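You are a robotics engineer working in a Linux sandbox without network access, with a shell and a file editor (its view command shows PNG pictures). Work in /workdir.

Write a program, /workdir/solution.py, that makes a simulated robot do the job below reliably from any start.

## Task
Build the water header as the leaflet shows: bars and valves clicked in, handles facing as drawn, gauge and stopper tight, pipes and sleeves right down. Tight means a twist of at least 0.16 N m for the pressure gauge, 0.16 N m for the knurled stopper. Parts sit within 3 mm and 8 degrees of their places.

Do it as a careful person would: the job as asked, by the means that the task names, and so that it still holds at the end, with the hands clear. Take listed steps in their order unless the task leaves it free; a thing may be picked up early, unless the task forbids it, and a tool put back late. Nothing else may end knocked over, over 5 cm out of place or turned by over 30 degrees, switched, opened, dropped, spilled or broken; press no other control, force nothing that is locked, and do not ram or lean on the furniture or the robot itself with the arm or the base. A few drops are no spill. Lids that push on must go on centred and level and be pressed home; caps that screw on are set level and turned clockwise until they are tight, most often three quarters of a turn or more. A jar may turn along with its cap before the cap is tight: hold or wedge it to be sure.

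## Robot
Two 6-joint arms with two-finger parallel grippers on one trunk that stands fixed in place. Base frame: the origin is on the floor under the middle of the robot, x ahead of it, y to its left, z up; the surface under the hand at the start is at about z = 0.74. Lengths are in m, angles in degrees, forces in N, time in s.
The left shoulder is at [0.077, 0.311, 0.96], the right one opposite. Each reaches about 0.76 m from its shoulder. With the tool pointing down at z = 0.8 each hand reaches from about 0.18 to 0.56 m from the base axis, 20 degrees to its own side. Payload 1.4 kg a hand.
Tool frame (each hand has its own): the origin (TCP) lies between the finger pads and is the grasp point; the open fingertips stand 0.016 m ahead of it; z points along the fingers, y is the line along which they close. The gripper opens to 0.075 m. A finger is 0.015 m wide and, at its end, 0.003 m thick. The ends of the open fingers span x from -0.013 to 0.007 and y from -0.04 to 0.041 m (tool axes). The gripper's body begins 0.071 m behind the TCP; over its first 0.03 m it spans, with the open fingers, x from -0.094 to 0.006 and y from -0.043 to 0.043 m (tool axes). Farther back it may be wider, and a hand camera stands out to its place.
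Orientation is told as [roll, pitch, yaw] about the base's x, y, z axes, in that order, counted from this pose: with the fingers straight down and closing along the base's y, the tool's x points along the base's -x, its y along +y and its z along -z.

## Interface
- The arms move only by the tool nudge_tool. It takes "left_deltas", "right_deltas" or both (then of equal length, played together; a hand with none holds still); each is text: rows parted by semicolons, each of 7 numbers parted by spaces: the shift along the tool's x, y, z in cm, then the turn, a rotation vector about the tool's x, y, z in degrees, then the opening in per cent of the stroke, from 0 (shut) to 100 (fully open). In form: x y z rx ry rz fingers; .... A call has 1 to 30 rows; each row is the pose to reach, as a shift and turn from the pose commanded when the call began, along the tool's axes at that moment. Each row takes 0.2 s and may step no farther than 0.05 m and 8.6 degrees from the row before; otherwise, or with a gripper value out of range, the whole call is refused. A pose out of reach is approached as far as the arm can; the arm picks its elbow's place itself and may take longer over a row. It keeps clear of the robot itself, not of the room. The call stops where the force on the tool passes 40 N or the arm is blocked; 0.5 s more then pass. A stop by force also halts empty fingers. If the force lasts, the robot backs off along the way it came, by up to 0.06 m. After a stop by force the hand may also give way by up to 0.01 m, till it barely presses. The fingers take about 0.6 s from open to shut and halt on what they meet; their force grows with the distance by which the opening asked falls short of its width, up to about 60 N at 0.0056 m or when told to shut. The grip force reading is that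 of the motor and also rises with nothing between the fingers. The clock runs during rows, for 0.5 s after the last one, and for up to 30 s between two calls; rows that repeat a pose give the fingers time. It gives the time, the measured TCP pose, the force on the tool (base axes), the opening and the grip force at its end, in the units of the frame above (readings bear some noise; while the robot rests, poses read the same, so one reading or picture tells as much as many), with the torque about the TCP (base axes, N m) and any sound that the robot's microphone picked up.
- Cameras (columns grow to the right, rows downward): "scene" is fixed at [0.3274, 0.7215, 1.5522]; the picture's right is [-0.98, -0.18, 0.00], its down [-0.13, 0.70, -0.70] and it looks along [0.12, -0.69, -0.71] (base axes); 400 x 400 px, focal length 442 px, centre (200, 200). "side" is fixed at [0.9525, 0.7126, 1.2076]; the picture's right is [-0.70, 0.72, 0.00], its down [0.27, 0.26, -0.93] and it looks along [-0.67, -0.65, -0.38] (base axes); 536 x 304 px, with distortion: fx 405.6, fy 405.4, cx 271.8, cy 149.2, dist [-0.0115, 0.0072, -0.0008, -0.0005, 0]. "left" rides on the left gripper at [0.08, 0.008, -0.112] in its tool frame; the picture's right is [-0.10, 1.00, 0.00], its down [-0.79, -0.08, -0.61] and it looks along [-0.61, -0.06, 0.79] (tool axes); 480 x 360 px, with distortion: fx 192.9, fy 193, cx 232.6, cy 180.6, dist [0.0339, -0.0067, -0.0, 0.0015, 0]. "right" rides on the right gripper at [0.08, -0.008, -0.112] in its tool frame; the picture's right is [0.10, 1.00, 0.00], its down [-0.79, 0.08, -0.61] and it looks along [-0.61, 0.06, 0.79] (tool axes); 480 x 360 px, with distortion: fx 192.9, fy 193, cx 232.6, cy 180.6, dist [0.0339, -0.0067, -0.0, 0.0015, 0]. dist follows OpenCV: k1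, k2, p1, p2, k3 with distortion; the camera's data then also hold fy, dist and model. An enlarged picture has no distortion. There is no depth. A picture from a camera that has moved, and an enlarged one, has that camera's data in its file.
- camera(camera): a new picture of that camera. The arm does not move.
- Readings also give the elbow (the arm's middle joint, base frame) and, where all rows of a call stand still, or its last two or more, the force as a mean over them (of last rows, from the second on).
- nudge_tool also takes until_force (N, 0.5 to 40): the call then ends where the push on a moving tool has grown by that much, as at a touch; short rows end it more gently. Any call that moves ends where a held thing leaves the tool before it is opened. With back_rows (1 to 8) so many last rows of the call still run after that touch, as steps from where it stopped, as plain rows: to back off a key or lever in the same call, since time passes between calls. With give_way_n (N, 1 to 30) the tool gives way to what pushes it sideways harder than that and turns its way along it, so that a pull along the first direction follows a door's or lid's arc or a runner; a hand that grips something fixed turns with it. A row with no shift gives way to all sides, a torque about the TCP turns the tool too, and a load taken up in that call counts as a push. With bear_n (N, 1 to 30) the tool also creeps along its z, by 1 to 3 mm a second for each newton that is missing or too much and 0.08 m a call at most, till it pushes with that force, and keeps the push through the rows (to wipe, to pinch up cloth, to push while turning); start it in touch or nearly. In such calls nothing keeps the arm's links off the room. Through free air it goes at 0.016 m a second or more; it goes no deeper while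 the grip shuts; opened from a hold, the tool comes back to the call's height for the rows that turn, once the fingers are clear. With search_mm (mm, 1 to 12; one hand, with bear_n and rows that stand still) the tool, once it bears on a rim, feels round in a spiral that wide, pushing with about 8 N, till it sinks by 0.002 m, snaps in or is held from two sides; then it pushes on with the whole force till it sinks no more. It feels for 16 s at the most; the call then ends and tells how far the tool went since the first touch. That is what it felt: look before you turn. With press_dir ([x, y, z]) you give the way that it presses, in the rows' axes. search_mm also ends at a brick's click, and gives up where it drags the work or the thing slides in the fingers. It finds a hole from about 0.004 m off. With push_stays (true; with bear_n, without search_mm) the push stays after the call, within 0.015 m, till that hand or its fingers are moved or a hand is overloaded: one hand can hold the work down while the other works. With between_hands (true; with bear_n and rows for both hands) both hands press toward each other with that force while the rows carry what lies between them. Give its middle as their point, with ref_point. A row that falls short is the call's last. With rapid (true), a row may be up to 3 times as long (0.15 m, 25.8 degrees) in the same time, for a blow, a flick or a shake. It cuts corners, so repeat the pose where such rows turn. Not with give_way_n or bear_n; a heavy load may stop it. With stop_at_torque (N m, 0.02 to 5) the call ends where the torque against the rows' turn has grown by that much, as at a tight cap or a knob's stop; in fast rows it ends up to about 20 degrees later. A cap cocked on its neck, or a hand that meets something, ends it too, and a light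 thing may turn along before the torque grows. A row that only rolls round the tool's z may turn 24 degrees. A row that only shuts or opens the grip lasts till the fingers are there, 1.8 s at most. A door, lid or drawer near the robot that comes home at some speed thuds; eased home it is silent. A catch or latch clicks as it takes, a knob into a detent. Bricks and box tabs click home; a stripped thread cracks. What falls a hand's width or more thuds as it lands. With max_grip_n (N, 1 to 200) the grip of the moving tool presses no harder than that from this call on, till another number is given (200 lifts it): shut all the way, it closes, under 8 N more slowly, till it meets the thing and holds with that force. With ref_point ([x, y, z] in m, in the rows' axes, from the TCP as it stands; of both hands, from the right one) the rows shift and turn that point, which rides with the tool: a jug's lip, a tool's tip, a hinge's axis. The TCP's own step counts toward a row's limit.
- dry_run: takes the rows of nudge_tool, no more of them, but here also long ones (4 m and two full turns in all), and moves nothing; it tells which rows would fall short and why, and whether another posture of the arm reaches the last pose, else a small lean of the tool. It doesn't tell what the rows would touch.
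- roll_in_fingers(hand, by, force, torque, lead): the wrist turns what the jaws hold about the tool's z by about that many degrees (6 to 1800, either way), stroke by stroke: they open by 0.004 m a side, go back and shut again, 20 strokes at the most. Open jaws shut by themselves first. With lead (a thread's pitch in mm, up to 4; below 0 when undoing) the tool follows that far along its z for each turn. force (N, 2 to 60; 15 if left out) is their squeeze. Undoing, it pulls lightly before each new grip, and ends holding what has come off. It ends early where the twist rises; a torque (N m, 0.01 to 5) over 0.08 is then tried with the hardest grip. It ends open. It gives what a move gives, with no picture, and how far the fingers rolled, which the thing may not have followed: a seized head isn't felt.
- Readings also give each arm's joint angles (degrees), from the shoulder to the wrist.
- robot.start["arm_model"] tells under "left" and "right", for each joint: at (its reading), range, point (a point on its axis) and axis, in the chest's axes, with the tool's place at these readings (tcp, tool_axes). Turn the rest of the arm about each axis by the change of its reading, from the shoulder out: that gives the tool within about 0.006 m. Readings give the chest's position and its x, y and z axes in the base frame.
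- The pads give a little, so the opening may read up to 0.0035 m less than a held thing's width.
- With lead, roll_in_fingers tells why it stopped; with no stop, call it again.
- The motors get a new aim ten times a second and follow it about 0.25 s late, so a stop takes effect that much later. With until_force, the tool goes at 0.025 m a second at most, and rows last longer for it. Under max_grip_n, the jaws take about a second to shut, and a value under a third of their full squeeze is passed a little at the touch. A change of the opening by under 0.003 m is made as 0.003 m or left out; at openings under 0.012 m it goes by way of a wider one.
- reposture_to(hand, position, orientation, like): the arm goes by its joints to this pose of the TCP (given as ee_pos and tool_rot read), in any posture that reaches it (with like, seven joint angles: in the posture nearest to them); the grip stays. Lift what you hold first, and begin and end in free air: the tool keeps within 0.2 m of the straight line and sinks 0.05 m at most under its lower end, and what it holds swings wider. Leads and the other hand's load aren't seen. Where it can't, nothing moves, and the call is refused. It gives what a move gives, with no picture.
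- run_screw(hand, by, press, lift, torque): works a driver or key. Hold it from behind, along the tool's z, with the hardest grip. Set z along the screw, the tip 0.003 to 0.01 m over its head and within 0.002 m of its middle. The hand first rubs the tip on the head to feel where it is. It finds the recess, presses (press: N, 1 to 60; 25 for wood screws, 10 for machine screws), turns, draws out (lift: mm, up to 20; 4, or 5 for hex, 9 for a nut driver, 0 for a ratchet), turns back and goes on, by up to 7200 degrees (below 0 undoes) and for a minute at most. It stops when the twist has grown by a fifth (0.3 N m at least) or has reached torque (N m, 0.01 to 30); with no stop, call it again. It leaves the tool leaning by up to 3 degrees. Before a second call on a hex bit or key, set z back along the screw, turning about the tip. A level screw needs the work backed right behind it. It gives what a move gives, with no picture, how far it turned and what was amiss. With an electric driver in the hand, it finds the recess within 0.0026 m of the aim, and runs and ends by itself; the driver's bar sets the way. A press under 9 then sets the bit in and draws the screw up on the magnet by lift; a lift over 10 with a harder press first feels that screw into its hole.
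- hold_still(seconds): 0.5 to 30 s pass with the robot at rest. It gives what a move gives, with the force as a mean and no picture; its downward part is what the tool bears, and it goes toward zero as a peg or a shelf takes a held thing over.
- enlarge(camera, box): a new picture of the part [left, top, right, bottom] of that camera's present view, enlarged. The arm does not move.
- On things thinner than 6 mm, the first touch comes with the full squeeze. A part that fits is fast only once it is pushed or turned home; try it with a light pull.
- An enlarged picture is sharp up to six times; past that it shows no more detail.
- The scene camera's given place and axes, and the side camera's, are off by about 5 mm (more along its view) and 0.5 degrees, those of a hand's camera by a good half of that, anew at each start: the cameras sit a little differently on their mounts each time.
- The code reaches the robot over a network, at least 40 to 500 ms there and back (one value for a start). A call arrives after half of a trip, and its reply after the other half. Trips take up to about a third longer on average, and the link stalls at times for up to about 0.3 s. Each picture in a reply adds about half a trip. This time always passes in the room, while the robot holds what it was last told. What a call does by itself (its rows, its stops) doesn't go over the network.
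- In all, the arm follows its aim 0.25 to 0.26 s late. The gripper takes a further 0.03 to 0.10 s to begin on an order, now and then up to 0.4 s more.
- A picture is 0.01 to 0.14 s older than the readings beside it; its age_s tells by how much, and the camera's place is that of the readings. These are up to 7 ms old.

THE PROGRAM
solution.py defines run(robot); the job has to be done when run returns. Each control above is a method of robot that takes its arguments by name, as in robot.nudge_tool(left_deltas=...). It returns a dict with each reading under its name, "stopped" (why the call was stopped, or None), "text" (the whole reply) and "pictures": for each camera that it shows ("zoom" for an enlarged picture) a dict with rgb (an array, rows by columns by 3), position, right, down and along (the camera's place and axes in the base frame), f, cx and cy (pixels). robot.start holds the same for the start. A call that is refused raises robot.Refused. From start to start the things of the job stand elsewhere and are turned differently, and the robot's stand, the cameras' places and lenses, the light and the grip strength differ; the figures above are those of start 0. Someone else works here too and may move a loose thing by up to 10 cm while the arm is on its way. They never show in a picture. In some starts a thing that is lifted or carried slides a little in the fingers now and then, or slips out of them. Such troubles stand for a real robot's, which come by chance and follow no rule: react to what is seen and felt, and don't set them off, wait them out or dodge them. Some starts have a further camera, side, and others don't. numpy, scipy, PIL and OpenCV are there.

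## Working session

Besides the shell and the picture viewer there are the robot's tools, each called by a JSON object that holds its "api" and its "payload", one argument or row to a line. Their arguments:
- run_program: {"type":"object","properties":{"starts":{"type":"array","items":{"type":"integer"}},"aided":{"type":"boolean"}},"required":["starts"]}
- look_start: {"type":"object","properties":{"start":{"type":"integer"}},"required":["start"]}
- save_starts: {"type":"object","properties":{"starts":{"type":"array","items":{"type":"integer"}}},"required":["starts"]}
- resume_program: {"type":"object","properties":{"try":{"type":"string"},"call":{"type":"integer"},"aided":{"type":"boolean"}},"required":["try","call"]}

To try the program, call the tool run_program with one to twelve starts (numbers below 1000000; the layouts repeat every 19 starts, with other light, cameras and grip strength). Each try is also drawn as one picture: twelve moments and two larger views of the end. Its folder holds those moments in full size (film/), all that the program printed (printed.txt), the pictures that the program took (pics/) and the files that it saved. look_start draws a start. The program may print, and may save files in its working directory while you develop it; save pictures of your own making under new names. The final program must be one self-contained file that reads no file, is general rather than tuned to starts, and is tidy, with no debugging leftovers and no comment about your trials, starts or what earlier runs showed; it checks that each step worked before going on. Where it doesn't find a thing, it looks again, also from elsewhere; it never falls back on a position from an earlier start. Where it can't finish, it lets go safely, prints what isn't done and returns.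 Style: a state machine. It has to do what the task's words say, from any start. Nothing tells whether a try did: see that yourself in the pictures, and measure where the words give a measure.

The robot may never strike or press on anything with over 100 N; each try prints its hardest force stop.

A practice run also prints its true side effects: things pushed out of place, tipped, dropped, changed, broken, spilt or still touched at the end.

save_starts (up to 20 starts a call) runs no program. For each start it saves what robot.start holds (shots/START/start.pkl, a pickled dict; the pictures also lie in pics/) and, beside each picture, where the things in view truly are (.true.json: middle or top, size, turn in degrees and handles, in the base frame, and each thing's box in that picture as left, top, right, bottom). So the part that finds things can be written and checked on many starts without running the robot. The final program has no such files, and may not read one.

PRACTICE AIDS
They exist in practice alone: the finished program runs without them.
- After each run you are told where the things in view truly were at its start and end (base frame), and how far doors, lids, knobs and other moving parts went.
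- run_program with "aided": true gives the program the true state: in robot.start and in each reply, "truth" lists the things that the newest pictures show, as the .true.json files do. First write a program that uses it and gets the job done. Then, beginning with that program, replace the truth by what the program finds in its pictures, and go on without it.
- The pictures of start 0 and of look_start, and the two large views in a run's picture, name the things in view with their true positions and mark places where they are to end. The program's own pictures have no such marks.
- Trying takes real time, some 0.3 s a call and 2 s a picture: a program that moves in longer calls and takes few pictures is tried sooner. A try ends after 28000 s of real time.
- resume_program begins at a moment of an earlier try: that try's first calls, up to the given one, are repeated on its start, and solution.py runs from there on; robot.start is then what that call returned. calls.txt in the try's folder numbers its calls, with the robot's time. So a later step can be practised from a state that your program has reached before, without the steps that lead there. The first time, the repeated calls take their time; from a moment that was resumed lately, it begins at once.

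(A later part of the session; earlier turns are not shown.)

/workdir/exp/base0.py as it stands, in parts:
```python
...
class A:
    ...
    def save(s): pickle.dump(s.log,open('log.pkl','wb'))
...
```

```bash
cd /workdir && ls runs/056_start411 runs/056_start411/ck | head -80 | tr '\n' ' '; echo; grep -n -E "parts|SETBACK|PICK|INSPECT|examine|review|END" runs/056_start411/log.txt | cut -c1-520 | sed -n 1,60p
```

```text
runs/056_start411: calls.txt ck film film.png fit log.txt pics printed.txt solution.py trace.pkl  runs/056_start411/ck: 0024_SURVEY.pkl 0072_CHOOSE.pkl 0088_SET_DOWN.pkl 0098_CHOOSE.pkl 0111_ENTER.pkl 0137_FASTEN.pkl 0149_CHECK.pkl 0151_CHOOSE.pkl 0172_RECOVER.pkl 0179_SURVEY.pkl 0222_CHOOSE.pkl 0240_ENTER.pkl 0254_FASTEN.pkl 0260_CHECK.pkl 0262_CHOOSE.pkl 0278_ENTER.pkl 0300_FASTEN.pkl 0386_CHECK.pkl 0390_CHOOSE.pkl 0403_ENTER.pkl 0420_FASTEN.pkl 0549_CHECK.pkl 0551_CHOOSE.pkl 0561_ENTER.pkl 0586_FASTEN.pkl 0595_CHECK.pkl 0597_CHOOSE.pkl 0597_INSPECT.pkl 0609_CHOOSE.pkl 0623_SET_DOWN.pkl 0635_RECOVER.pkl 0635_SURVEY.pkl 0676_CHOOSE.pkl 0691_ENTER.pkl 0713_FASTEN.pkl 0729_CHECK.pkl 0731_CHOOSE.pkl 0755_FASTEN.pkl 0774_CHECK.pkl 0776_CHOOSE.pkl 0796_FASTEN.pkl 0812_CHECK.pkl 0814_CHOOSE.pkl 0826_ENTER.pkl 0847_FASTEN.pkl 0856_CHECK.pkl 0858_CHOOSE.pkl 0874_ENTER.pkl 0899_FASTEN.pkl 0908_CHECK.pkl 0910_CHOOSE.pkl 0910_INSPECT.pkl 0920_CHOOSE.pkl 0935_SET_DOWN.pkl 0946_CHOOSE.pkl 0962_ENTER.pkl 0977_FASTEN.pkl 0996_CHECK.pkl 0998_CHOOSE.pkl 1014_FASTEN.pkl 1033_CHECK.pkl 1035_CHOOSE.pkl 1053_FASTEN.pkl 1072_CHECK.pkl 1074_CHOOSE.pkl 1088_ENTER.pkl 1109_FASTEN.pkl 
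8:[72 98s r197]   parts cold bar(369 246 770 t90)47 hot bar(491 333 777 t0)44 red pipe(549 263 796 t0)68 red pipe(535 216 796 t0)56 blue pipe(577 359 796 t0)49 blue pipe(590 407 796 t0)50 blue pipe(563 311 796 t0)46 gauge(575 -224 767 t0)58 red valve(496 -324 778 t0)45 blue valve(499 -124 774 t0)38 blue valve(496 -224 778 t0)41 red valve(550 -474 758 t88)40 blue valve(496 -274 778 t0)34 stopper(707 -328 756 t0)43 sleeve(426 -174 764 t0)40 sleeve(426 -324 764 t0)43 sleeve(426 -374 764 t0)40 sleeve(426 -274 764 t0)38
10:[72 98s r224] PICK blue valve(499 -124 774 t0) right cost 0.4 w24 at [ 500.5 -131.9  784. ] az -154 tilt 0 -> at [ 298.2 -161.6  784. ] az 0 tilt 0 bench risk 0.4
23:[98 163s r280] PICK hot bar(491 333 776 t3) left cost 3.4 w24 at [488.4 335.4 801.1] az -66 tilt 25 -> at [548.5  45.7 827.9] az -45 tilt 25 seat risk 1.4
53:[151 223s r348]   examine True hot bar sup 0.69 seen 1494 xy 0.1 0.3 depth 18.5 rot 0.1 0.1 0.2 filled True over [0. 0.]
55:[151 223s r355] PICK cold bar(368 246 770 t90) left cost 7.0 w24 at [336.1 227.5 775.2] az -18 tilt 40 -> at [295.5 225.  789. ] az 180 tilt 30 bench risk 1.5
64:[172 256s r383] *** SETBACK the cold bar doesn't show where it should
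71:[222 338s r501]   parts cold bar(242 261 761 t1)43 red pipe(549 263 796 t0)67 red pipe(535 215 796 t0)55 blue pipe(576 359 796 t0)55 blue pipe(563 311 796 t0)47 blue pipe(591 407 796 t0)52 gauge(575 -224 766 t0)58 blue valve(495 -224 778 t0)46 red valve(496 -324 778 t0)44 blue valve(495 -274 778 t0)36 red valve(550 -474 758 t88)38 blue valve(305 -160 774 t0)36 stopper(707 -328 755 t0)39 sleeve(426 -374 764 t0)42 sleeve(426 -173 764 t0)37 sleeve(426 -224 764 t0)38 sleeve(426 -324 764 t0)37 sleeve(426 -274 764 t0)
73:[222 338s r501] PICK cold bar(242 261 761 t1) left cost 0.7 w24 at [233.4 237.9 787.2] az -84 tilt 10 -> at [458.9  19.7 809.1] az -60 tilt 10 seat risk 0.4
94:[262 406s r560]   examine True cold bar sup 0.67 seen 1793 xy -0.1 -0.1 depth 18.4 rot -0.1 0.1 -0.0 filled True over [0. 0.]
96:[262 406s r561] PICK stopper(708 -328 755 t0) right cost 1.2 w29 at [ 701.8 -328.3  766.4] az 0 tilt 45 -> at [548.6 -27.2 839.9] az 45 tilt 45 seat risk 0.3
131:[390 640s r763]   examine True stopper sup 0.61 seen 109 xy -0.4 -0.0 depth 9.8 rot -0.4 -0.8 0.0 filled True over [0. 0.]
133:[390 640s r764] PICK gauge(575 -223 767 t1) right cost 0.4 w47 at [ 571.5 -224.4  781.5] az 17 tilt 15 -> at [457.7 -50.7 828.7] az 45 tilt 15 seat risk 0.1
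168:[551 927s r1011]   examine True gauge sup 0.85 seen 342 xy 0.0 0.3 depth 10.5 rot 1.1 0.4 -0.0 filled True over [0. 0.]
170:[551 927s r1015] PICK red valve(496 -324 778 t0) right cost 3.5 w24 at [ 497.1 -325.   784.8] az 17 tilt 45 -> at [548.2  90.6 851.1] az 15 tilt 45 seat risk 0.5
197:[597 982s r1081]   examine True red valve sup 0.65 seen 349 xy 0.2 -0.1 depth 12.7 rot -0.3 0.0 -0.3 filled True over [0. 0.]
199:[597 982s r1089] INSPECT red valve(550 -474 757 t88) q 0.38
201:[609 1016s r1113]   parts red pipe(549 264 795 t0)67 red pipe(535 216 795 t0)55 blue pipe(578 360 796 t1)55 blue pipe(563 312 795 t0)47 blue pipe(591 408 795 t1)52 blue valve(495 -224 778 t0)46 blue valve(495 -274 778 t0)36 blue valve(304 -159 774 t1)36 sleeve(426 -374 764 t0)42 sleeve(425 -174 763 t2)37 sleeve(426 -224 763 t2)38 sleeve(425 -324 764 t1)37 sleeve(425 -274 763 t1)33 red valve(551 -475 757 t90)38 MISSING []
203:[609 1016s r1119] PICK red valve(551 -475 757 t90) right cost 26.1 w16 at [ 562.9 -450.6  763.3] az -34 tilt 15 -> at [293.   77.6 762.4] az -30 tilt 30 bench risk 5.8
216:[635 1059s r1159] *** SETBACK the red valve doesn't show where it should
220:[676 1126s r1231]   parts red pipe(535 215 796 t0)64 red pipe(549 263 796 t0)62 blue pipe(577 359 796 t0)55 blue pipe(563 311 796 t0)50 blue pipe(591 407 796 t0)50 blue valve(495 -274 778 t0)37 blue valve(306 42 753 t90)30 blue valve(495 -224 777 t0)33 sleeve(426 -224 764 t0)44 sleeve(425 -373 764 t0)36 sleeve(426 -173 764 t0)36 sleeve(425 -323 764 t0)29 sleeve(425 -274 764 t0)30 red valve(304 -160 774 t0)22 MISSING []
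222:[676 1126s r1232] PICK red valve(304 -160 774 t0) left cost 1.7 w24 at [ 302.9 -159.2  782. ] az -136 tilt 30 -> at [548.5  40.8 852.3] az 15 tilt 30 seat risk 0.7
251:[731 1211s r1315]   examine True red valve sup 0.52 seen 343 xy -0.3 0.1 depth 12.9 rot 0.4 -0.6 0.5 filled True over [0. 0.]
253:[731 1211s r1315] PICK red valve(547 42 844 t0) left cost 0.7 w24 at [548.3  41.8 852.1] az 1 tilt 30 -> at [549.   42.  852.1] az -0 tilt 29 seat risk 0.0
276:[776 1263s r1380]   examine True red valve sup 0.49 seen 310 xy -0.3 -0.1 depth 12.9 rot 0.2 -1.0 -1.1 filled True over [0. 0.]
278:[776 1263s r1380] PICK red valve(547 42 844 t0) left cost 0.7 w24 at [548.4  41.9 852.1] az -1 tilt 30 -> at [549.3  42.  852.1] az -0 tilt 29 seat risk 0.0
298:[814 1309s r1434]   examine True red valve sup 0.48 seen 329 xy 0.2 -0.1 depth 12.9 rot 0.0 -0.5 -0.9 filled True over [0. 0.]
300:[814 1309s r1435] PICK blue valve(495 -274 778 t0) right cost 1.2 w24 at [ 496.  -274.8  785.7] az 15 tilt 35 -> at [456.5 115.8 831.9] az 15 tilt 35 seat risk 0.3
325:[858 1361s r1501]   examine True blue valve sup 0.71 seen 346 xy -0.2 -0.4 depth 12.9 rot -0.6 -0.3 -0.8 filled True over [0. 0.]
327:[858 1361s r1502] PICK blue valve(495 -224 778 t0) right cost 0.7 w24 at [ 496.4 -225.   786.8] az 15 tilt 25 -> at [456.7  66.3 833. ] az 15 tilt 24 seat risk 0.1
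354:[910 1416s r1578]   examine True blue valve sup 0.75 seen 326 xy -0.4 -0.0 depth 12.8 rot -0.2 0.4 0.6 filled True over [0. 0.]
356:[910 1416s r1587] INSPECT blue valve(306 42 752 t90) q 0.30
357:[920 1442s r1606]   parts red pipe(534 216 795 t0)64 red pipe(548 264 795 t0)62 blue pipe(576 361 795 t1)55 blue pipe(564 313 794 t1)50 blue pipe(589 407 795 t0)50 sleeve(425 -224 764 t1)44 sleeve(425 -374 765 t1)36 sleeve(425 -174 763 t0)36 sleeve(425 -324 764 t1)29 sleeve(425 -274 764 t1)30 blue valve(306 42 753 t91)37 MISSING []
359:[920 1442s r1613] PICK blue valve(306 42 753 t91) left cost 12.3 w11 at [287.3  18.2 760.4] az 51 tilt 32 -> at [338.5   4.3 803. ] az -30 tilt 60 bench risk 5.0
372:[946 1488s r1654] PICK blue valve(349 2 774 t1) left cost 0.9 w24 at [348.5   0.4 784. ] az -121 tilt 10 -> at [456.5  17.1 834.1] az -1 tilt 10 seat risk 0.4
400:[998 1554s r1728]   examine True blue valve sup 0.52 seen 328 xy 0.2 0.2 depth 13.2 rot -0.1 0.3 0.9 filled True over [0. 0.]
402:[998 1554s r1729] PICK blue valve(455 17 824 t1) left cost 0.4 w24 at [457.1  17.3 833.8] az -2 tilt 10 -> at [456.6  17.  833.8] az -2 tilt 10 seat risk 0.0
424:[1035 1598s r1782]   examine True blue valve sup 0.50 seen 316 xy -0.1 0.2 depth 13.0 rot -0.3 0.3 0.6 filled True over [0. 0.]
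426:[1035 1598s r1782] PICK blue valve(455 17 824 t1) left cost 0.5 w24 at [456.9  17.4 833.9] az -2 tilt 9 -> at [456.8  16.9 833.9] az -1 tilt 10 seat risk 0.0
449:[1074 1639s r1835]   examine True blue valve sup 0.52 seen 341 xy 0.1 0.1 depth 13.1 rot -0.3 0.3 1.0 filled True over [0. 0.]
451:[1074 1639s r1837] PICK red pipe(534 216 795 t0) left cost 0.6 w16 at [531.  215.8 793.4] az 0 tilt 30 -> at [550.1  93.6 895.7] az -28 tilt 30 seat risk 0.3
475:[1120 1688s r1891]   examine True red pipe sup 0.90 seen 437 xy -0.1 0.1 depth 19.8 rot -0.1 -0.4 -0.0 filled True over [-0.72 -0.23]
477:[1120 1688s r1892] PICK red pipe(548 264 795 t0) left cost 1.4 w16 at [545.  263.8 793. ] az -1 tilt 35 -> at [549.8  40.9 895.4] az 14 tilt 35 seat risk 0.2
506:[1174 1749s r1970]   examine True red pipe sup 0.88 seen 450 xy -0.1 -0.1 depth 19.8 rot -0.2 0.1 -0.0 filled True over [ 0.07 -0.15]
508:[1174 1749s r1971] PICK blue pipe(576 360 795 t0) left cost 0.7 w16 at [574.6 356.5 794.1] az 75 tilt 15 -> at [457.6 119.2 876.8] az -32 tilt 15 seat risk 0.5
532:[1218 1806s r2033]   examine True blue pipe sup 0.86 seen 416 xy -0.1 0.2 depth 20.0 rot -0.1 -0.1 0.0 filled True over [-0.08  0.63]
534:[1218 1806s r2034] PICK blue pipe(564 313 794 t0) left cost 0.5 w16 at [560.1 313.1 793.6] az -1 tilt 15 -> at [458.7  70.9 876.7] az -63 tilt 15 seat risk 0.1
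559:[1264 1856s r2092]   examine True blue pipe sup 0.91 seen 418 xy -0.2 0.1 depth 19.8 rot -0.0 0.4 0.0 filled True over [-0.45  0.15]
561:[1264 1856s r2093] PICK blue pipe(590 408 795 t0) left cost 1.0 w16 at [586.  407.3 793.5] az 15 tilt 20 -> at [460.7  21.  876.3] az -89 tilt 20 seat risk 0.1
586:[1310 1910s r2158]   examine True blue pipe sup 0.87 seen 399 xy 0.1 0.3 depth 19.9 rot 0.1 -1.1 -0.0 filled True over [ 0.24 -0.06]
588:[1310 1910s r2160] PICK sleeve(425 -224 764 t1) left cost 2.5 w19 at [ 421.6 -217.7  774.8] az -60 tilt 39 -> at [545.2  94.3 947.9] az -16 tilt 40 seat risk 1.9
609:[1360 1962s r2215]   examine True sleeve sup 0.11 seen 226 xy -0.2 -0.1 depth 79.8 rot 0.4 -0.8 -0.0 filled True over [0. 0.]
611:[1360 1962s r2215] PICK sleeve(425 -375 764 t1) right cost 2.7 w19 at [ 416.8 -373.3  774.1] az -14 tilt 45 -> at [545.8  37.9 947.3] az 29 tilt 45 seat risk 1.9
653:[1464 2053s r2336]   examine True sleeve sup 0.04 seen 258 xy -0.3 -0.5 depth 79.8 rot -0.6 -0.6 -0.0 filled True over [0. 0.]
655:[1464 2053s r2337] PICK sleeve(425 -174 764 t1) left cost 2.1 w19 at [ 422.3 -168.6  775.8] az -60 tilt 29 -> at [454.2 121.2 929.3] az -30 tilt 30 seat risk 1.7
675:[1514 2106s r2396]   examine True sleeve sup 0.07 seen 201 xy -0.4 0.3 depth 80.0 rot 0.1 -0.7 -0.0 filled True over [0. 0.]
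677:[1514 2106s r2397] PICK sleeve(425 -274 764 t1) right cost 2.2 w19 at [ 418.2 -274.5  775.2] az 1 tilt 35 -> at [454.8  62.5 928.7] az 43 tilt 35 seat risk 1.8
695:[1548 2145s r2442]   examine True sleeve sup 0.07 seen 197 xy 0.2 -0.2 depth 80.0 rot 0.2 0.2 -0.0 filled True over [0. 0.]
697:[1548 2145s r2443] PICK sleeve(425 -324 764 t1) right cost 1.5 w19 at [ 419.4 -324.4  776.5] az 1 tilt 25 -> at [457.1  13.  929.8] az 45 tilt 25 seat risk 1.3
719:[1597 2201s r2505]   examine True sleeve sup 0.07 seen 238 xy -0.1 0.1 depth 80.2 rot -0.6 0.5 0.0 filled True over [0. 0.]
722:[1607 2225s r2525]   review t bar:18.6/0.0/0.71 d bar:18.5/0.0/0.63 opper:10.3/0.0/0.57 gauge:9.9/0.0/0.72 valve:12.8/0.0/0.58 valve:13.2/0.0/0.50 valve:13.2/0.0/0.49 valve:12.9/0.0/0.63 valve:13.2/0.0/0.40  pipe:19.9/0.4/0.87  pipe:19.7/0.6/0.87  pipe:20.2/0.9/0.83  pipe:21.3/0.5/0.81  pipe:21.6/0.0/0.77 leeve:80.0/0.0/0.72 leeve:80.5/0.0/0.76 leeve:79.6/0.0/0.64 leeve:78.7/0.0/0.65 leeve:78.2/0.0/0.67 DOUBT ['red valve', 'blue valve']
```

```bash
cd /workdir && cat P; cat tmp/crop.py; cat src/30_vision*
```

```text
#!/bin/bash
# P run from to [width] : raw log lines
awk -F'[][ ]' -v a=$2 -v b=$3 '$2>=a && $2<=b' /workdir/runs/$1*/log.txt | grep -v "CHOOSE\|RECOVER\|lane\|ENTER$\|SET_DOWN$\|CHECK$" | sed -E 's/^\[([0-9]+) [0-9]+s r[0-9]+\] +/\1 /; s/ +/ /g; s/\[ /[/g' | cut -c1-${4:-170}
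exec(open('/workdir/dev.py').read())
run,a,b=sys.argv[1],int(sys.argv[2]),int(sys.argv[3]); P=np.array(list(map(float,sys.argv[4:7]))); ims=[]
for f in sorted(glob.glob('/workdir/runs/%s/pics/*.png'%run),key=lambda f:int(f.split('/')[-1].split('_')[0])):
    n=int(f.split('/')[-1].split('_')[0])
    if not a<=n<=b or 'scene' in f or 'side' in f: continue
    v=View(load_pic(f)); p,d=v.project(P)
    if d>.05 and v.holds(p,0):
        r=.08*v.f/d; s=200/(2*r); M=np.array([[s,0,100-s*p[0]],[0,s,100-s*p[1]]])
        im=cv2.warpAffine(np.clip(v.rgb[...,::-1],0,255).astype('u1'),M,(200,200),flags=cv2.INTER_CUBIC)[::-1,::-1].copy(); cv2.putText(im,'%s %.2f'%(f.split('/')[-1][:-4],d),(3,12),0,.4,(255,255,0)); ims.append(im)
print(len(ims)); sheet(ims[:21],7)
# ---------------------------------------------------------------- pictures

def colour_features(rgb):
    """Redness, blueness and brightness on log scales."""
    logs = np.log(np.maximum(rgb, 0) + np.float32(8))
    return np.stack([logs[..., 0] - logs[..., 1], logs[..., 2] - logs[..., 1], logs.mean(-1)], -1)


class View:
    """A picture without distortion, and the pose of the camera on its mount."""

    def __init__(self, picture, mount=None):
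        self.f, self.centre = picture["f"], np.array([picture["cx"], picture["cy"]]) - 0.5
        self.rgb = np.asarray(picture["rgb"], np.float32)
        self.size = np.array(self.rgb.shape[1::-1])
        if "dist" in picture:
            lens, ideal = (np.array([[self.f, 0, self.centre[0]], [0, fy, self.centre[1]], [0, 0, 1]])
                           for fy in (picture["fy"], self.f))
            maps = cv2.initUndistortRectifyMap(lens, np.array(picture["dist"], float), None, ideal,
                                               tuple(self.size), cv2.CV_32FC1)
            self.rgb = cv2.remap(self.rgb, *maps, cv2.INTER_CUBIC, borderMode=cv2.BORDER_REPLICATE)
        self.frame, self.mount = camera_frame(picture), mount
        self.tint, self.hidden = np.zeros(3), None

    @property
    def eye(self):
        return self.frame[:3, 3]

    def project(self, points):
        local = (points - self.eye) @ self.frame[:3, :3]
        depth = np.maximum(local[..., 2], 1e-4)
        return local[..., :2] * (self.f / depth)[..., None] + self.centre, depth

    def rays(self, pixels):
        flat = (pixels - self.centre) / self.f
        return unit(np.concatenate([flat, np.ones_like(flat[..., :1])], -1)) @ self.frame[:3, :3].T

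    def holds(self, pixels, margin=3):
        return ((pixels > margin) & (pixels < self.size - 1 - margin)).all(-1)

    def shows(self, pixels):
        """Whether pixels lie in the picture and aren't hidden by the robot."""
        columns, rows = np.clip(pixels, 0, self.size - 1).astype(int).T
        return self.holds(pixels) & ~self.hidden[rows, columns]

    def sight(self, body):
        """How well a still shows a body: the part of it that is in the picture, times its scale there."""
        pixels = self.project(carry(body.frame, body.shape.swatches[0]))[0]
        return self.shows(pixels).mean() * self.f / norm(body.middle - self.eye)

    def mask(self, solids, margin):
        """The pixels that are covered by the hulls of some sets of points."""
        mask = np.zeros(self.size[::-1], np.uint8)
        for points in solids:
            pixels, depth = self.project(points)
            if (depth > 0.01).sum() > 2:
                hull = cv2.convexHull(np.clip(pixels[depth > 0.01], -5000, 5000).round().astype(np.int32))
                cv2.fillConvexPoly(mask, hull, 1)
        return cv2.dilate(mask, np.ones((2 * margin + 1,) * 2, np.uint8)) > 0

    def still(self):
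        """A copy that no longer rides on the arm."""
        still = copy(self)
        still.mount = None
        return still

    def box_round(self, points):
        """A box of the picture's proportions that holds some points, or None if they aren't in view."""
        pixels = self.project(np.asarray(points))[0]
        if not self.holds(pixels.mean(0), 10):
            return None
        low, high = pixels.min(0) - 8, pixels.max(0) + 8
        half = self.size / 2 * np.clip(((high - low) / self.size).max(), 1 / 5, 0.7)
        middle = np.clip((low + high) / 2, half + 1, self.size - half - 1)
        return [int(n) for n in np.r_[middle - half, middle + half]]

    def sample(self, lanes, blur):
        """The colours at some arrays of pixels, in the picture blurred by so much."""
        blur = round(2 * blur) / 2 + 0.2
        low = np.clip(lanes.min((0, 1, 2)) - 4 * blur - 1, 0, self.size - 1).astype(int)
        high = np.clip(lanes.max((0, 1, 2)) + 4 * blur + 3, 1, self.size).astype(int)
        patch = cv2.GaussianBlur(self.rgb[low[1]:high[1], low[0]:high[0]], (0, 0), blur)
        return [cv2.remap(patch, lane.astype(np.float32), None, cv2.INTER_LINEAR, borderMode=cv2.BORDER_REPLICATE)
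                for lane in lanes - low]

    def adapt(self, tint):
        """Takes the bench's hue as known, and its brightness from the wood in this picture."""
        colours = colour_features(self.rgb[::6, ::6]).reshape(-1, 3)
        wooden = norm(colours[:, :2] - tint[:2]) < 0.07
        self.tint = np.r_[tint[:2], np.median(np.r_[colours[wooden, 2] - 0.05, [tint[2]] * 150])]

    def likeness(self, rgb):
        """For each colour, its row in the table LIKENESS."""
        cells = (colour_features(rgb) - self.tint - COLOUR_LOW) / COLOUR_STEP + 0.5
        return np.ravel_multi_index(tuple(np.moveaxis(cells.astype(int), -1, 0)), COLOUR_CELLS, mode="clip")


class Outline:
    """The edges that a scene should show in a view, and the evidence across each of them."""

    STEPS = 14

    def __init__(self, view, scene, wanted):
        self.view, self.scene = view, scene
        rows = [np.zeros((0, 8))]
        pixels, depth = view.project(scene.centre)
        shown = view.holds(pixels, -(2 * view.f * scene.reach / depth)[:, None])
        for i in np.nonzero(shown & (scene.crisp > 0) & wanted[scene.owner])[0]:
            rows.append(self.candidates(i))
        rows = np.vstack(rows)
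        pixels, depth = view.project(rows[:, :3])
        along = (view.project(rows[:, :3] + 1e-4 * rows[:, 3:6])[0] - pixels) * (depth / view.f / 1e-4)[:, None]
        keep = view.holds(pixels, 4) & (depth > 0.04) & (norm(along) > 0.3)
        if view.mount is None:
            keep &= view.shows(pixels)
        rows, pixels, depth, along = rows[keep], pixels[keep], depth[keep], along[keep]
        solid, scale = rows[:, 6].astype(int), view.f / depth
        across = unit(along) @ [[0, 1], [-1, 0]]
        side = np.maximum(1.0, 0.6 * MM * scale)
        one, two = (scene.cast(view.eye, view.rays(pixels + s * side[:, None] * across)) for s in (-1, 1))
        front = norm(rows[:, :3] - view.eye) - 2 * MM - 3 * side / scale
        keep = (one[1] == solid) | (two[1] == solid)
        for hit in (one, two):
            keep &= (hit[1] == solid) | (hit[0] > front)
        step = abs(one[0] - two[0]) > 4 * MM + 6 * side / scale
        keep &= (one[2] != two[2]) | step | ((one[3] * two[3]).sum(1) < 0.7)
        self.points, self.pixels, self.across = rows[keep, :3], pixels[keep], across[keep]
        self.solid, self.scale, self.owner = solid[keep], scale[keep], scene.owner[solid[keep]]
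        self.materials = np.c_[one[2], two[2]][keep]
        self.own = np.c_[one[1] == solid, two[1] == solid][keep]
        plain = (self.materials[:, 0] == self.materials[:, 1]) & (scene.bore[self.solid] == 0)
        self.length = (rows[:, 7] * np.minimum(norm(along), 1))[keep] * scene.crisp[self.solid]
        self.length *= np.where(plain, 0.35, 1)
        slope = ((self.pixels - view.centre) * self.across).sum(1) / view.f
        self.pull = (np.c_[self.across, -slope] * self.scale[:, None]) @ view.frame[:3, :3].T

    def candidates(self, i):
        """Rows of point, direction, solid and length for the edges of a solid that face the camera."""
        solid, frame = self.scene.solids[i], self.scene.frame[i]
        eye = (self.view.eye - frame[:3, 3]) @ frame[:3, :3]
        stride = int(np.clip(max(3.5 * norm(eye) / self.view.f, solid.reach / 25) / MM, 2, 9))
        edges = solid.edges[stride // 2::stride]
        sight = eye - edges[:, :3]
        edges = edges[((sight * edges[:, 6:9]).sum(1) > 0) | ((sight * edges[:, 9:]).sum(1) > 0), :6]
        if 0 < solid.radius < norm(eye[:2]):
            count = int(2 * solid.half[2] / (stride * MM))
            levels = np.outer((np.arange(count) - (count - 1) / 2) * stride * MM, Z)
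            for sign in (-1, 1):
                angle = np.arctan2(eye[1], eye[0]) + sign * np.arccos(solid.radius / norm(eye[:2]))
                line = levels + solid.radius * np.array([np.cos(angle), np.sin(angle), 0])
                edges = np.vstack([edges, np.c_[line, np.tile(Z, (count, 1))]])
        return np.c_[carry(frame, edges[:, :3]), edges[:, 3:] @ frame[:3, :3].T,
                     np.tile([i, stride * MM], (len(edges), 1))]

    def measure(self, reach):
        """Looks for edges up to reach (pixels, for each point) to both sides."""
        view, n = self.view, self.STEPS
        self.step = np.clip(reach / (n - 4), np.maximum(0.6, 0.2 * MM * self.scale), None)
        self.evidence = self.offsets = np.zeros((len(self.points), 2 * n - 5))
        if not len(self.points):
            return
        line = self.pixels[:, None] + (np.arange(-n, n + 1) * self.step[:, None])[..., None] * self.across[:, None]
        aside = (self.across @ [[0, 1], [-1, 0]] * np.maximum(1.2, 0.6 * MM * self.scale)[:, None])[:, None]
        lanes = view.sample(np.array([line - aside, line, line + aside]), 0.45 * np.median(self.step) + 0.2)
        colours = sum(lanes) / 3
        level = colours[:, 1:-1].mean(-1) + 25
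        slope = norm(colours[:, 2:] - colours[:, :-2])
        drift = norm(lanes[2] - lanes[0])[:, 1:-1] * (self.step[:, None] / norm(aside))
        left, middle, right = slope[:, 1:-3], slope[:, 2:-2], slope[:, 3:-1]
        contrast = (np.maximum(slope - 1.2 * drift, 0) / level)[:, 2:-2]
        peak = (middle >= left) & (middle > right)
        cells = view.likeness(colours)
        before, after = cells[:, :-6], cells[:, 6:]
        first, second = self.materials[:, :1], self.materials[:, 1:]
        floor = np.where(self.own, 0.15, 0.5)
        fits = (np.maximum(LIKENESS[before, first], floor[:, :1]) * np.maximum(LIKENESS[after, second], floor[:, 1:]))
        spills = np.maximum(LIKENESS[after, first] - LIKENESS[after, second],
                            LIKENESS[before, second] - LIKENESS[before, first])
        self.evidence = peak * contrast ** 2 / (contrast ** 2 + 0.07 ** 2) * fits * (1 - 0.7 * np.clip(spills, 0, 1))
        fine = np.clip((left - right) / (2 * (left - 2 * middle + right) - 1e-6), -0.5, 0.5)
        self.offsets = (np.arange(3 - n, n - 2) + fine) * self.step[:, None]

    def match(self, shift, width):
        """For edges shifted by so many pixels: where their evidence lies, and how much there is."""
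        weights = self.evidence * np.exp(-0.5 * ((self.offsets - shift[:, None]) / width[:, None]) ** 2)
        sharp = weights ** 2
        best = weights.max(1, initial=0)
        return (sharp * self.offsets).sum(1) / (sharp.sum(1) + 1e-12), best * 1.25 / (best + 0.25)

    def profile(self, width):
        """Evidence as a function of the shift in steps, widened for a coarse search."""
        n = self.evidence.shape[1]
        kernel = np.exp(-0.5 * ((np.arange(-2, n + 2)[:, None] - np.arange(n)) / width) ** 2)
        kernel[[0, -1]] = 0
        return (self.evidence[:, None] * kernel).max(2, initial=0) * self.length[:, None]


class Fit:
    """Moves the camera mounts and the bodies, as far as their covariances allow, onto the edges seen."""

    def __init__(self, views, bodies, wanted=None):
        self.views, self.bodies = views, bodies
        self.wanted = np.array([wanted is None or b in wanted for b in bodies])
        nodes = [v.mount for v in views] + [b for b, w in zip(bodies, self.wanted) if w and self.in_sight(b)]
        self.nodes = [n for n in dict.fromkeys(nodes) if n is not None and n.cov is not None]
        self.slots = {n: slice(6 * i, 6 * i + 6) for i, n in enumerate(self.nodes)}
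        self.prior = np.zeros((6 * len(self.nodes),) * 2)
        for node, slot in self.slots.items():
            self.prior[slot, slot] = np.linalg.inv(node.cov)
        self.moved = np.zeros(len(self.prior))
        self.cov = np.linalg.inv(self.prior)

    def in_sight(self, body):
        for view in self.views:
            pixel, depth = view.project(body.middle)
            if view.holds(pixel, -1.5 * view.f * body.shape.size / depth):
                return True
        return False

    def run(self, searches=1, rounds=2):
        for i in range(searches):
            self.observe(self.cov * 0.2 ** i, 2.6)
            self.apply(self.settle(self.search(0.45 ** i), (1.6, 1.2)))
        for i in range(rounds):
            self.observe(self.cov, 0)
            self.apply(self.settle(0 * self.moved, (3, 2, 1.5, 1.5) if i == 0 else (2, 1.5, 1.3)))
        return self

    @property
    def weakest(self):
        """The least support that any of the views gives to the things at rest."""
        resting = np.array([body.holder is None for body in self.bodies])
        lengths = [outline.length * resting[outline.owner] for outline in self.outlines]
        return min((outline.share @ length + 0.05) / (length.sum() + 0.1) for outline, length in zip(self.outlines, lengths))

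    def commit(self):
        """Keeps what was learnt as the bodies' new covariances."""
        for node, slot in self.slots.items():
            node.cov = self.posterior[slot, slot] + 0.02 * (node.cov - self.posterior[slot, slot])
        return self

    def observe(self, cov, sigmas):
        scene = Scene(self.bodies)
        self.outlines = [Outline(view, scene, self.wanted) for view in self.views]
        self.slopes = [self.slope(outline) for outline in self.outlines]
        for outline, slope in zip(self.outlines, self.slopes):
            outline.measure(sigmas * np.sqrt(np.maximum((slope @ cov * slope).sum(1), 0)))

    def slope(self, outline):
        """How far each edge point moves across itself for each twist of each node."""
        out = np.zeros((len(outline.points), len(self.moved)))
        for node, slot in self.slots.items():
            rides = np.array([b is node or b.holder is node for b in self.bodies], float)
            sign = (rides - (outline.view.mount is node))[outline.owner]
            rows = np.nonzero(sign)[0]
            pull = outline.pull[rows] * sign[rows, None]
            out[rows, slot] = np.c_[pull, np.cross(outline.points[rows] - node.middle, pull)]
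        return out

    def search(self, spread):
        """A random search, node by node, for the twists with the most evidence."""
        slope = np.vstack([s / o.step[:, None] for s, o in zip(self.slopes, self.outlines)]).astype(np.float32)
        profiles = [np.vstack([o.profile(width) for o in self.outlines]) for width in (2.0, 1.0)]
        twist, last = 0 * self.moved, profiles[0].shape[1] - 1
        for node, slot in self.slots.items():
            rows = np.nonzero(slope[:, slot].any(1))[0]
            stride = 1 + len(rows) // 500
            rows = rows[::stride]
            base = slope[rows] @ twist + last / 2 + 0.5
            root, best = np.linalg.cholesky(node.cov) * spread, np.zeros((1, 6))
            for size, count, profile in ((1.1, 700, 0), (0.4, 300, 0), (0.2, 200, 1), (0.1, 200, 1)):
                tries = np.vstack([best, best[RNG.integers(len(best), size=count)]
                                   + size * RNG.normal(size=(count, 6)) @ root.T])
                cells = np.clip(base + tries.astype(np.float32) @ slope[rows, slot].T, 0, last).astype(int)
                gain = profiles[profile][rows, cells].sum(1) * stride / (4 * MM)
                total = tries + self.moved[slot]
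                best = tries[np.argsort(0.3 * (total @ self.prior[slot, slot] * total).sum(1) - gain)[:8]]
            twist[slot] = best[0]
        return twist

    def settle(self, twist, widths):
        for width in widths:
            matrix, vector = self.prior.copy(), -self.prior @ self.moved
            found, length = np.zeros((2, len(self.bodies)))
            for outline, slope in zip(self.outlines, self.slopes):
                offset, outline.share = outline.match(slope @ twist, width * outline.step + 0.15 * MM * outline.scale)
                noise = (0.4 * outline.step) ** 2 + 0.3 ** 2 + (0.2 * MM * outline.scale) ** 2
                weight = outline.share * outline.length / (8 * MM) / noise
                matrix += slope.T * weight @ slope
                vector += slope.T @ (weight * offset)
                found += np.bincount(outline.owner, outline.share * outline.length, len(found))
                length += np.bincount(outline.owner, outline.length, len(found))
            twist = np.linalg.solve(matrix, vector)
        self.posterior = np.linalg.inv(matrix)
        for i in np.nonzero(self.wanted)[0]:
            self.bodies[i].seen, self.bodies[i].support = length[i], found[i] / (length[i] + 1e-9)
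        return twist

    def apply(self, twist):
        self.moved += twist
        for node, slot in reversed(self.slots.items()):
            motion = twist_about(twist[slot], node.middle)
            riders = [b for b in self.bodies if b.holder is node] + [v for v in self.views if v.mount is node]
            for thing in [node] + riders:
                thing.frame = motion @ thing.frame
```

```bash
cd /workdir && python tmp/crop.py 056_start411 635 700 0.304 -0.160 0.775 && cp tmp/m.png tmp/m1.png && python tmp/crop.py 056_start411 635 925 0.306 0.042 0.755 && cp tmp/m.png tmp/m2.png; ./P 056_start411 609 735 200
```

```text
3
14
609 parts red pipe(549 264 795 t0)67 red pipe(535 216 795 t0)55 blue pipe(578 360 796 t1)55 blue pipe(563 312 795 t0)47 blue pipe(591 408 795 t1)52 blue valve(495 -224 778 t0)46 blue valve(495 -274 77
609 PICK red valve(551 -475 757 t90) right cost 26.1 w16 at [562.9 -450.6 763.3] az -34 tilt 15 -> at [293. 77.6 762.4] az -30 tilt 30 bench risk 5.8
613 track red valve sup 0.65 seen 245 [0.7 -0.5 0.5] mm [0.3 -1.1 0.1] deg
615 track red valve sup 0.69 seen 241 [0.1 -0.1 -0.6] mm [-0.2 0.1 0.1] deg
619 close_in True [1.4 1.9 0.5] mm [1.3 0. 0.5] deg
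619 approach off [1.4 1.9 0.5] mm [1.3 0. 0.5] deg part moved [1.1 -0.7 -0.6] mm [-1. -0.6 0.9] deg
620 clasp width 14.7 want 15.8
623 track red valve sup 0.72 seen 239 in hand [1.5 0.1 0.4] mm [0.5 1.6 0.4] deg
627 call hold_still right {'seconds': 0.5} F [3.3, 9.9, -2.8] w 0.0147 | 
628 track red valve sup 0.83 seen 239 in hand [1.5 0.1 0.4] mm [0.4 1.5 0.3] deg
635 track red valve sup 0.06 seen 243 [0. 0. 0.] mm [0. 0. 0.] deg
635 *** SETBACK the red valve doesn't show where it should
635 SURVEY
653 call hold_still right {'seconds': 0.5} F [3.3, -0.8, 1.0] w 0.0347 | 
676 parts red pipe(535 215 796 t0)64 red pipe(549 263 796 t0)62 blue pipe(577 359 796 t0)55 blue pipe(563 311 796 t0)50 blue pipe(591 407 796 t0)50 blue valve(495 -274 778 t0)37 blue valve(306 42 753 
676 PICK red valve(304 -160 774 t0) left cost 1.7 w24 at [302.9 -159.2 782. ] az -136 tilt 30 -> at [548.5 40.8 852.3] az 15 tilt 30 seat risk 0.7
682 track red valve sup 0.56 seen 219 [-0.2 0.2 -0.1] mm [0.1 0.1 0.1] deg
684 track red valve sup 0.63 seen 238 [-0.1 -0.3 0. ] mm [-0. -0.2 0.3] deg
687 close_in True [0.7 -0.1 0.6] mm [-0.2 0.3 -0.9] deg
687 approach off [0.7 -0.1 0.6] mm [-0.2 0.3 -0.9] deg part moved [-0.9 0.2 -0.3] mm [-0.6 0. 2.8] deg
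688 clasp width 22.4 want 23.8
691 track red valve sup 0.58 seen 234 in hand [0.4 -0. -0.1] mm [-0.3 0.5 -0.7] deg
695 track red valve sup 0.47 seen 234 in hand [0.4 0. -0.2] mm [-0.3 0.7 -0.6] deg
700 watch sup 0.52/0.80 xy -4.0 3.5 depth -17.7 rot 1.0 1.1 -0.1 land -7.43 5.84
704 call hold_still right {'seconds': 0.5} F [-12.2, -2.4, -0.7] w 0.0745 | 
706 watch sup 0.51/0.79 xy 0.5 0.3 depth -2.9 rot 0.0 -0.5 -0.1 land -0.14 0.66
707 swing -0.9 F [1.1 -1.2 -1.1]
710 watch sup 0.53/0.79 xy 1.7 -1.3 depth -7.8 rot -0.6 -1.2 0.7 land 0.20 -0.31
711 swing 1.7 F [-9.5 6.9 -1.1]
713 watch sup 0.44/0.77 xy -0.3 0.3 depth 4.8 rot 0.4 -0.1 0.7 
713 FASTEN
714 shove 10 stop None
716 watch sup 0.37/0.79 xy -0.7 0.5 depth 12.6 rot 1.0 0.3 0.7 
717 shove 18 stop None
719 watch sup 0.37/0.80 xy -0.6 0.5 depth 12.6 rot 0.7 -0.3 0.3 
720 shove 24 stop None
722 watch sup 0.45/0.77 xy 0.1 0.2 depth 7.6 rot 0.3 -0.4 0.1 
723 call nudge_tool left {} F [-1.9, 0.7, 4.0] w 0.0224 | stopped in row 7 (left hand): the arm was blocked; the commanded pose is now the measured one
723 shove 30 stop stopped in row 7 (left hand): the arm was blocked; the commanded pose is now the measured one
725 watch sup 0.40/0.80 xy -0.4 0.4 depth 12.6 rot 0.0 0.2 0.0 
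731 examine True red valve sup 0.52 seen 343 xy -0.3 0.1 depth 12.9 rot 0.4 -0.6 0.5 filled True over [0. 0.]
731 PICK red valve(547 42 844 t0) left cost 0.7 w24 at [548.3 41.8 852.1] az 1 tilt 30 -> at [549. 42. 852.1] az -0 tilt 29 seat risk 0.0
```

```bash
cd /workdir && python -c "
from PIL import Image
a=Image.open('tmp/m1.png');b=Image.open('tmp/m2.png')
m=Image.new('RGB',(max(a.width,b.width),a.height+b.height));m.paste(a,(0,0));m.paste(b,(0,a.height));m.save('tmp/m.png')"
```

```text
(no output)
```

View /workdir/tmp/m.png

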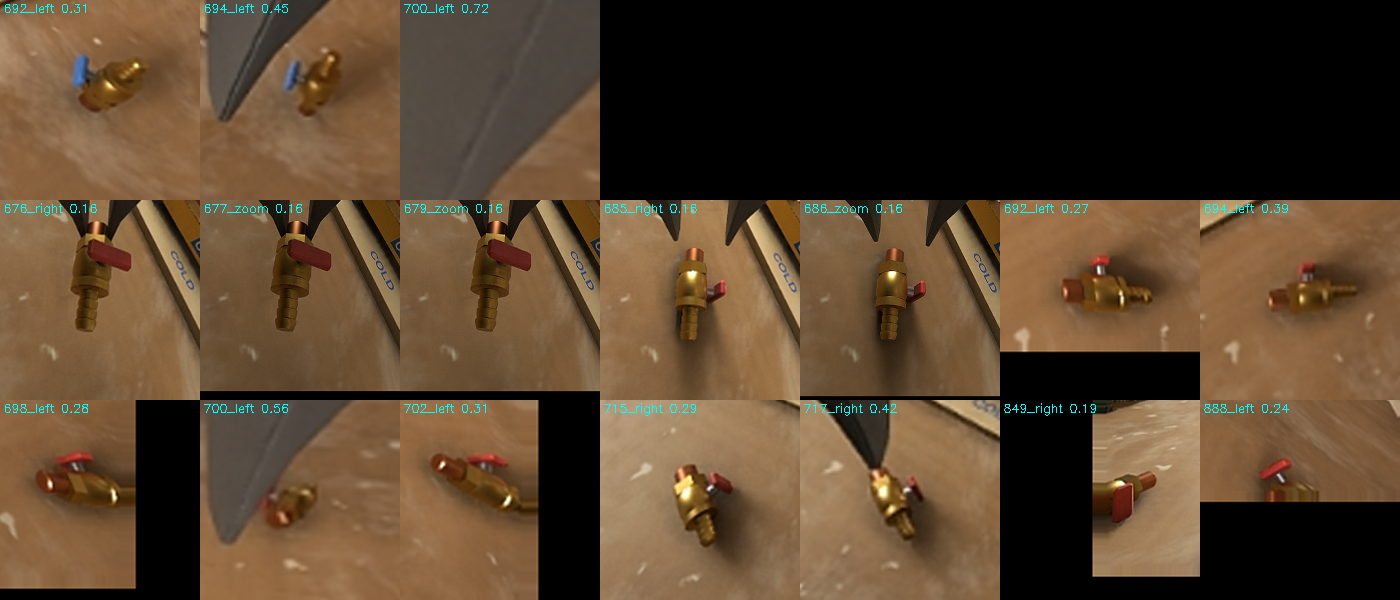

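```bash
cd /workdir && grep -n -E "SETBACK|PICK|examine" runs/056_start412/log.txt | cut -c1-220 | head -12; ls runs/056_start412/ck | head -20 | tr '\n' ' '; ./P 056_start412 130 260 190 | head -70
```

```text
15:[86 164s r270] PICK sleeve(424 -120 762 t23) left cost 1.7 w19 at [ 425.1 -112.9  774.8] az -94 tilt 23 -> at [348.7   1.1 762. ] az 0 tilt 0 bench risk 1.4
28:[112 209s r314] PICK hot bar(440 439 770 t91) left cost 10.8 w24 at [413.9 438.6 773.7] az -4 tilt 51 -> at [297.6  90.  789.4] az 180 tilt 20 bench risk 2.2
42:[135 252s r350] PICK hot bar(313 93 761 t1) left cost 3.1 w24 at [308.7  94.  785.8] az -43 tilt 26 -> at [552.2  47.4 827.9] az -45 tilt 25 seat risk 0.9
65:[174 300s r403]   examine True hot bar sup 0.67 seen 1544 xy -0.3 -0.1 depth 18.2 rot -0.1 -0.0 -0.2 filled True over [0. 0.]
67:[174 300s r422] PICK cold bar(324 379 764 t83) left cost 9.2 w24 at [350.3 395.9 777.9] az 99 tilt 6 -> at [ 349.6 -145.   783.3] az -0 tilt 60 bench risk 0.4
81:[196 350s r475] PICK cold bar(332 -173 761 t1) left cost 2.1 w24 at [ 332.5 -144.1  787.6] az -133 tilt 20 -> at [463.3  17.1 809.6] az 45 tilt 20 seat risk 0.7
121:[293 474s r621]   examine True cold bar sup 0.67 seen 1345 xy 0.2 -2.1 depth 8.6 rot -5.2 -0.3 0.4 filled False over [0. 0.]
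123:[293 474s r622] PICK cold bar(464 44 792 t5) left cost 0.1 w24 at [461.6  20.7 820. ] az -48 tilt 14 -> at [461.5  19.7 819. ] az -30 tilt 10 seat risk 0.0
143:[328 533s r676]   examine True cold bar sup 0.69 seen 2030 xy 0.2 -2.0 depth 8.6 rot -5.3 0.5 -0.0 filled False over [0. 0.]
145:[328 533s r676] PICK cold bar(464 45 792 t5) left cost 0.1 w24 at [461.9  20.9 820.1] az -51 tilt 13 -> at [461.5  19.7 819. ] az -30 tilt 10 seat risk 0.0
164:[362 580s r719]   examine True cold bar sup 0.68 seen 2037 xy 0.1 -1.9 depth 8.4 rot -5.2 0.5 0.0 filled False over [0. 0.]
166:[362 580s r719] PICK cold bar(464 45 792 t5) left cost 0.1 w24 at [461.9  21.  820.2] az -51 tilt 13 -> at [461.5  19.7 819.1] az -30 tilt 10 seat risk 0.0
0024_SURVEY.pkl 0074_CHOOSE.pkl 0074_INSPECT.pkl 0086_CHOOSE.pkl 0102_SET_DOWN.pkl 0112_CHOOSE.pkl 0125_SET_DOWN.pkl 0135_CHOOSE.pkl 0146_ENTER.pkl 0166_FASTEN.pkl 0172_CHECK.pkl 0174_CHOOSE.pkl 0186_SET_DOWN.pkl 0196_CHOOSE.pkl 0208_ENTER.pkl 0269_FASTEN.pkl 0291_CHECK.pkl 0293_CHOOSE.pkl 0310_FASTEN.pkl 0326_CHECK.pkl 135 track hot bar sup 0.74 seen 830 [-0.3 -0.2 -0. ] mm [0. -0.6 0.4] deg
135 PICK hot bar(313 93 761 t1) left cost 3.1 w24 at [308.7 94. 785.8] az -43 tilt 26 -> at [552.2 47.4 827.9] az -45 tilt 25 seat risk 0.9
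139 track hot bar sup 0.69 seen 814 [-0.1 -0.3 -0.1] mm [-0. 0.1 -0. ] deg
142 track hot bar sup 0.71 seen 724 [-0. 0. 0.2] mm [0.1 0.4 0.1] deg
142 close_in True [-0. -1. -0.2] mm [0.5 -0.1 -0.6] deg
142 approach off [-0. -1. -0.2] mm [0.5 -0.1 -0.6] deg part moved [0.6 -0.8 -0.9] mm [-0.3 2.3 -0.7] deg
143 clasp width 23.2 want 24.1
146 track hot bar sup 0.74 seen 749 in hand [2. -0.2 -1.3] mm [0.3 0.4 -0.8] deg
149 track hot bar sup 0.74 seen 749 in hand [2. -0.2 -1.2] mm [0.4 0.5 -0.8] deg
154 watch sup 0.68/0.77 xy -2.7 1.3 depth -31.6 rot 0.3 -0.3 -0.2 land -9.38 4.65
157 watch sup 0.68/0.77 xy 0.4 -1.0 depth -12.3 rot -0.4 -1.2 -0.1 land -2.33 0.43
160 watch sup 0.68/0.77 xy 2.5 -1.8 depth -12.6 rot -0.6 -1.7 -0.1 land -0.36 -0.40
161 swing 2.2 F [1.8 0.2 -1.1]
163 watch sup 0.69/0.76 xy -0.9 0.0 depth 1.9 rot 0.1 -0.5 -0.1 
164 call nudge_tool left {} F [-6.2, 0.9, -5.1] w 0.0232 | heard: snap
164 shove 14 stop None
166 watch sup 0.70/0.69 xy -0.5 -0.3 depth 18.0 rot -0.1 -0.4 -0.2 
166 FASTEN
167 shove 14 stop None
169 watch sup 0.69/0.68 xy -0.5 -0.5 depth 18.0 rot -0.1 -0.4 -0.2 
174 examine True hot bar sup 0.67 seen 1544 xy -0.3 -0.1 depth 18.2 rot -0.1 -0.0 -0.2 filled True over [0. 0.]
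174 PICK cold bar(324 379 764 t83) left cost 9.2 w24 at [350.3 395.9 777.9] az 99 tilt 6 -> at [349.6 -145. 783.3] az -0 tilt 60 bench risk 0.4
179 track cold bar sup 0.79 seen 862 [-0.1 -0.4 -0.1] mm [-1. -1.6 -0.1] deg
181 track cold bar sup 0.64 seen 735 [-0.8 0.1 0.1] mm [0.2 0.4 0.1] deg
182 close_in True [0.5 -0.3 0. ] mm [-0.9 -0.6 0. ] deg
182 approach off [0.5 -0.3 0. ] mm [-0.9 -0.6 0. ] deg part moved [-1.6 -0.5 -0.5] mm [0.8 1. 0.5] deg
183 clasp width 24.2 want 24.1
186 track cold bar sup 0.65 seen 741 in hand [0.6 0.1 -0.4] mm [-0.7 1.3 -0.1] deg
189 SLID cold bar [-2.8 0.3 3.6] mm [-0. -8. 0.3] deg
189 track cold bar sup 0.66 seen 789 in hand [-2.8 0.4 3.7] mm [0.1 -8. 0.4] deg
196 track cold bar sup 0.70 seen 965 [-0. 0.1 -0. ] mm [-0.1 0.1 -0. ] deg
196 PICK cold bar(332 -173 761 t1) left cost 2.1 w24 at [332.5 -144.1 787.6] az -133 tilt 20 -> at [463.3 17.1 809.6] az 45 tilt 20 seat risk 0.7
200 track cold bar sup 0.74 seen 953 [-0.8 0.2 0.3] mm [0.1 1.2 0.2] deg
202 track cold bar sup 0.74 seen 950 [-0.2 0.3 0.7] mm [0.2 0.5 -0.1] deg
204 close_in True [0.8 0.5 0.6] mm [-0.1 -0.4 -0.4] deg
204 approach off [0.8 0.5 0.6] mm [-0.1 -0.4 -0.4] deg part moved [-1.3 0.5 0.7] mm [0.4 1.7 0.2] deg
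205 clasp width 23.5 want 24.1
208 track cold bar sup 0.72 seen 1053 in hand [-0.2 -1.1 -0.2] mm [1.9 -2.1 0.8] deg
212 track cold bar sup 0.79 seen 1086 in hand [-0.7 -0.5 4.9] mm [0.8 -3.5 0.5] deg
218 watch sup 0.68/0.68 xy -4.4 -3.3 depth -19.7 rot -2.7 1.3 0.2 land -8.88 1.69
222 call hold_still right {'seconds': 0.5} F [0.2, -0.5, 3.9] w 0.075 | 
224 watch sup 0.68/0.67 xy -0.1 -3.9 depth -5.3 rot -2.4 0.2 0.7 land -1.34 -2.49
230 watch sup 0.68/0.67 xy -0.1 -3.1 depth -4.8 rot -2.0 0.2 0.6 land -1.26 -1.79
236 watch sup 0.68/0.66 xy 0.7 -3.8 depth -5.4 rot -2.1 0.1 0.3 land -0.59 -2.36
242 watch sup 0.69/0.68 xy -0.2 -2.8 depth -5.8 rot -1.8 0.3 0.3 land -1.59 -1.21
248 watch sup 0.68/0.67 xy 0.6 -3.5 depth -5.7 rot -2.0 0.1 0.4 land -0.77 -2.02
254 watch sup 0.68/0.68 xy 0.3 -3.3 depth -6.1 rot -1.9 0.1 0.3 land -1.09 -1.71
260 watch sup 0.69/0.68 xy 0.6 -3.4 depth -6.3 rot -2.0 0.1 0.4 land -0.92 -1.71
```

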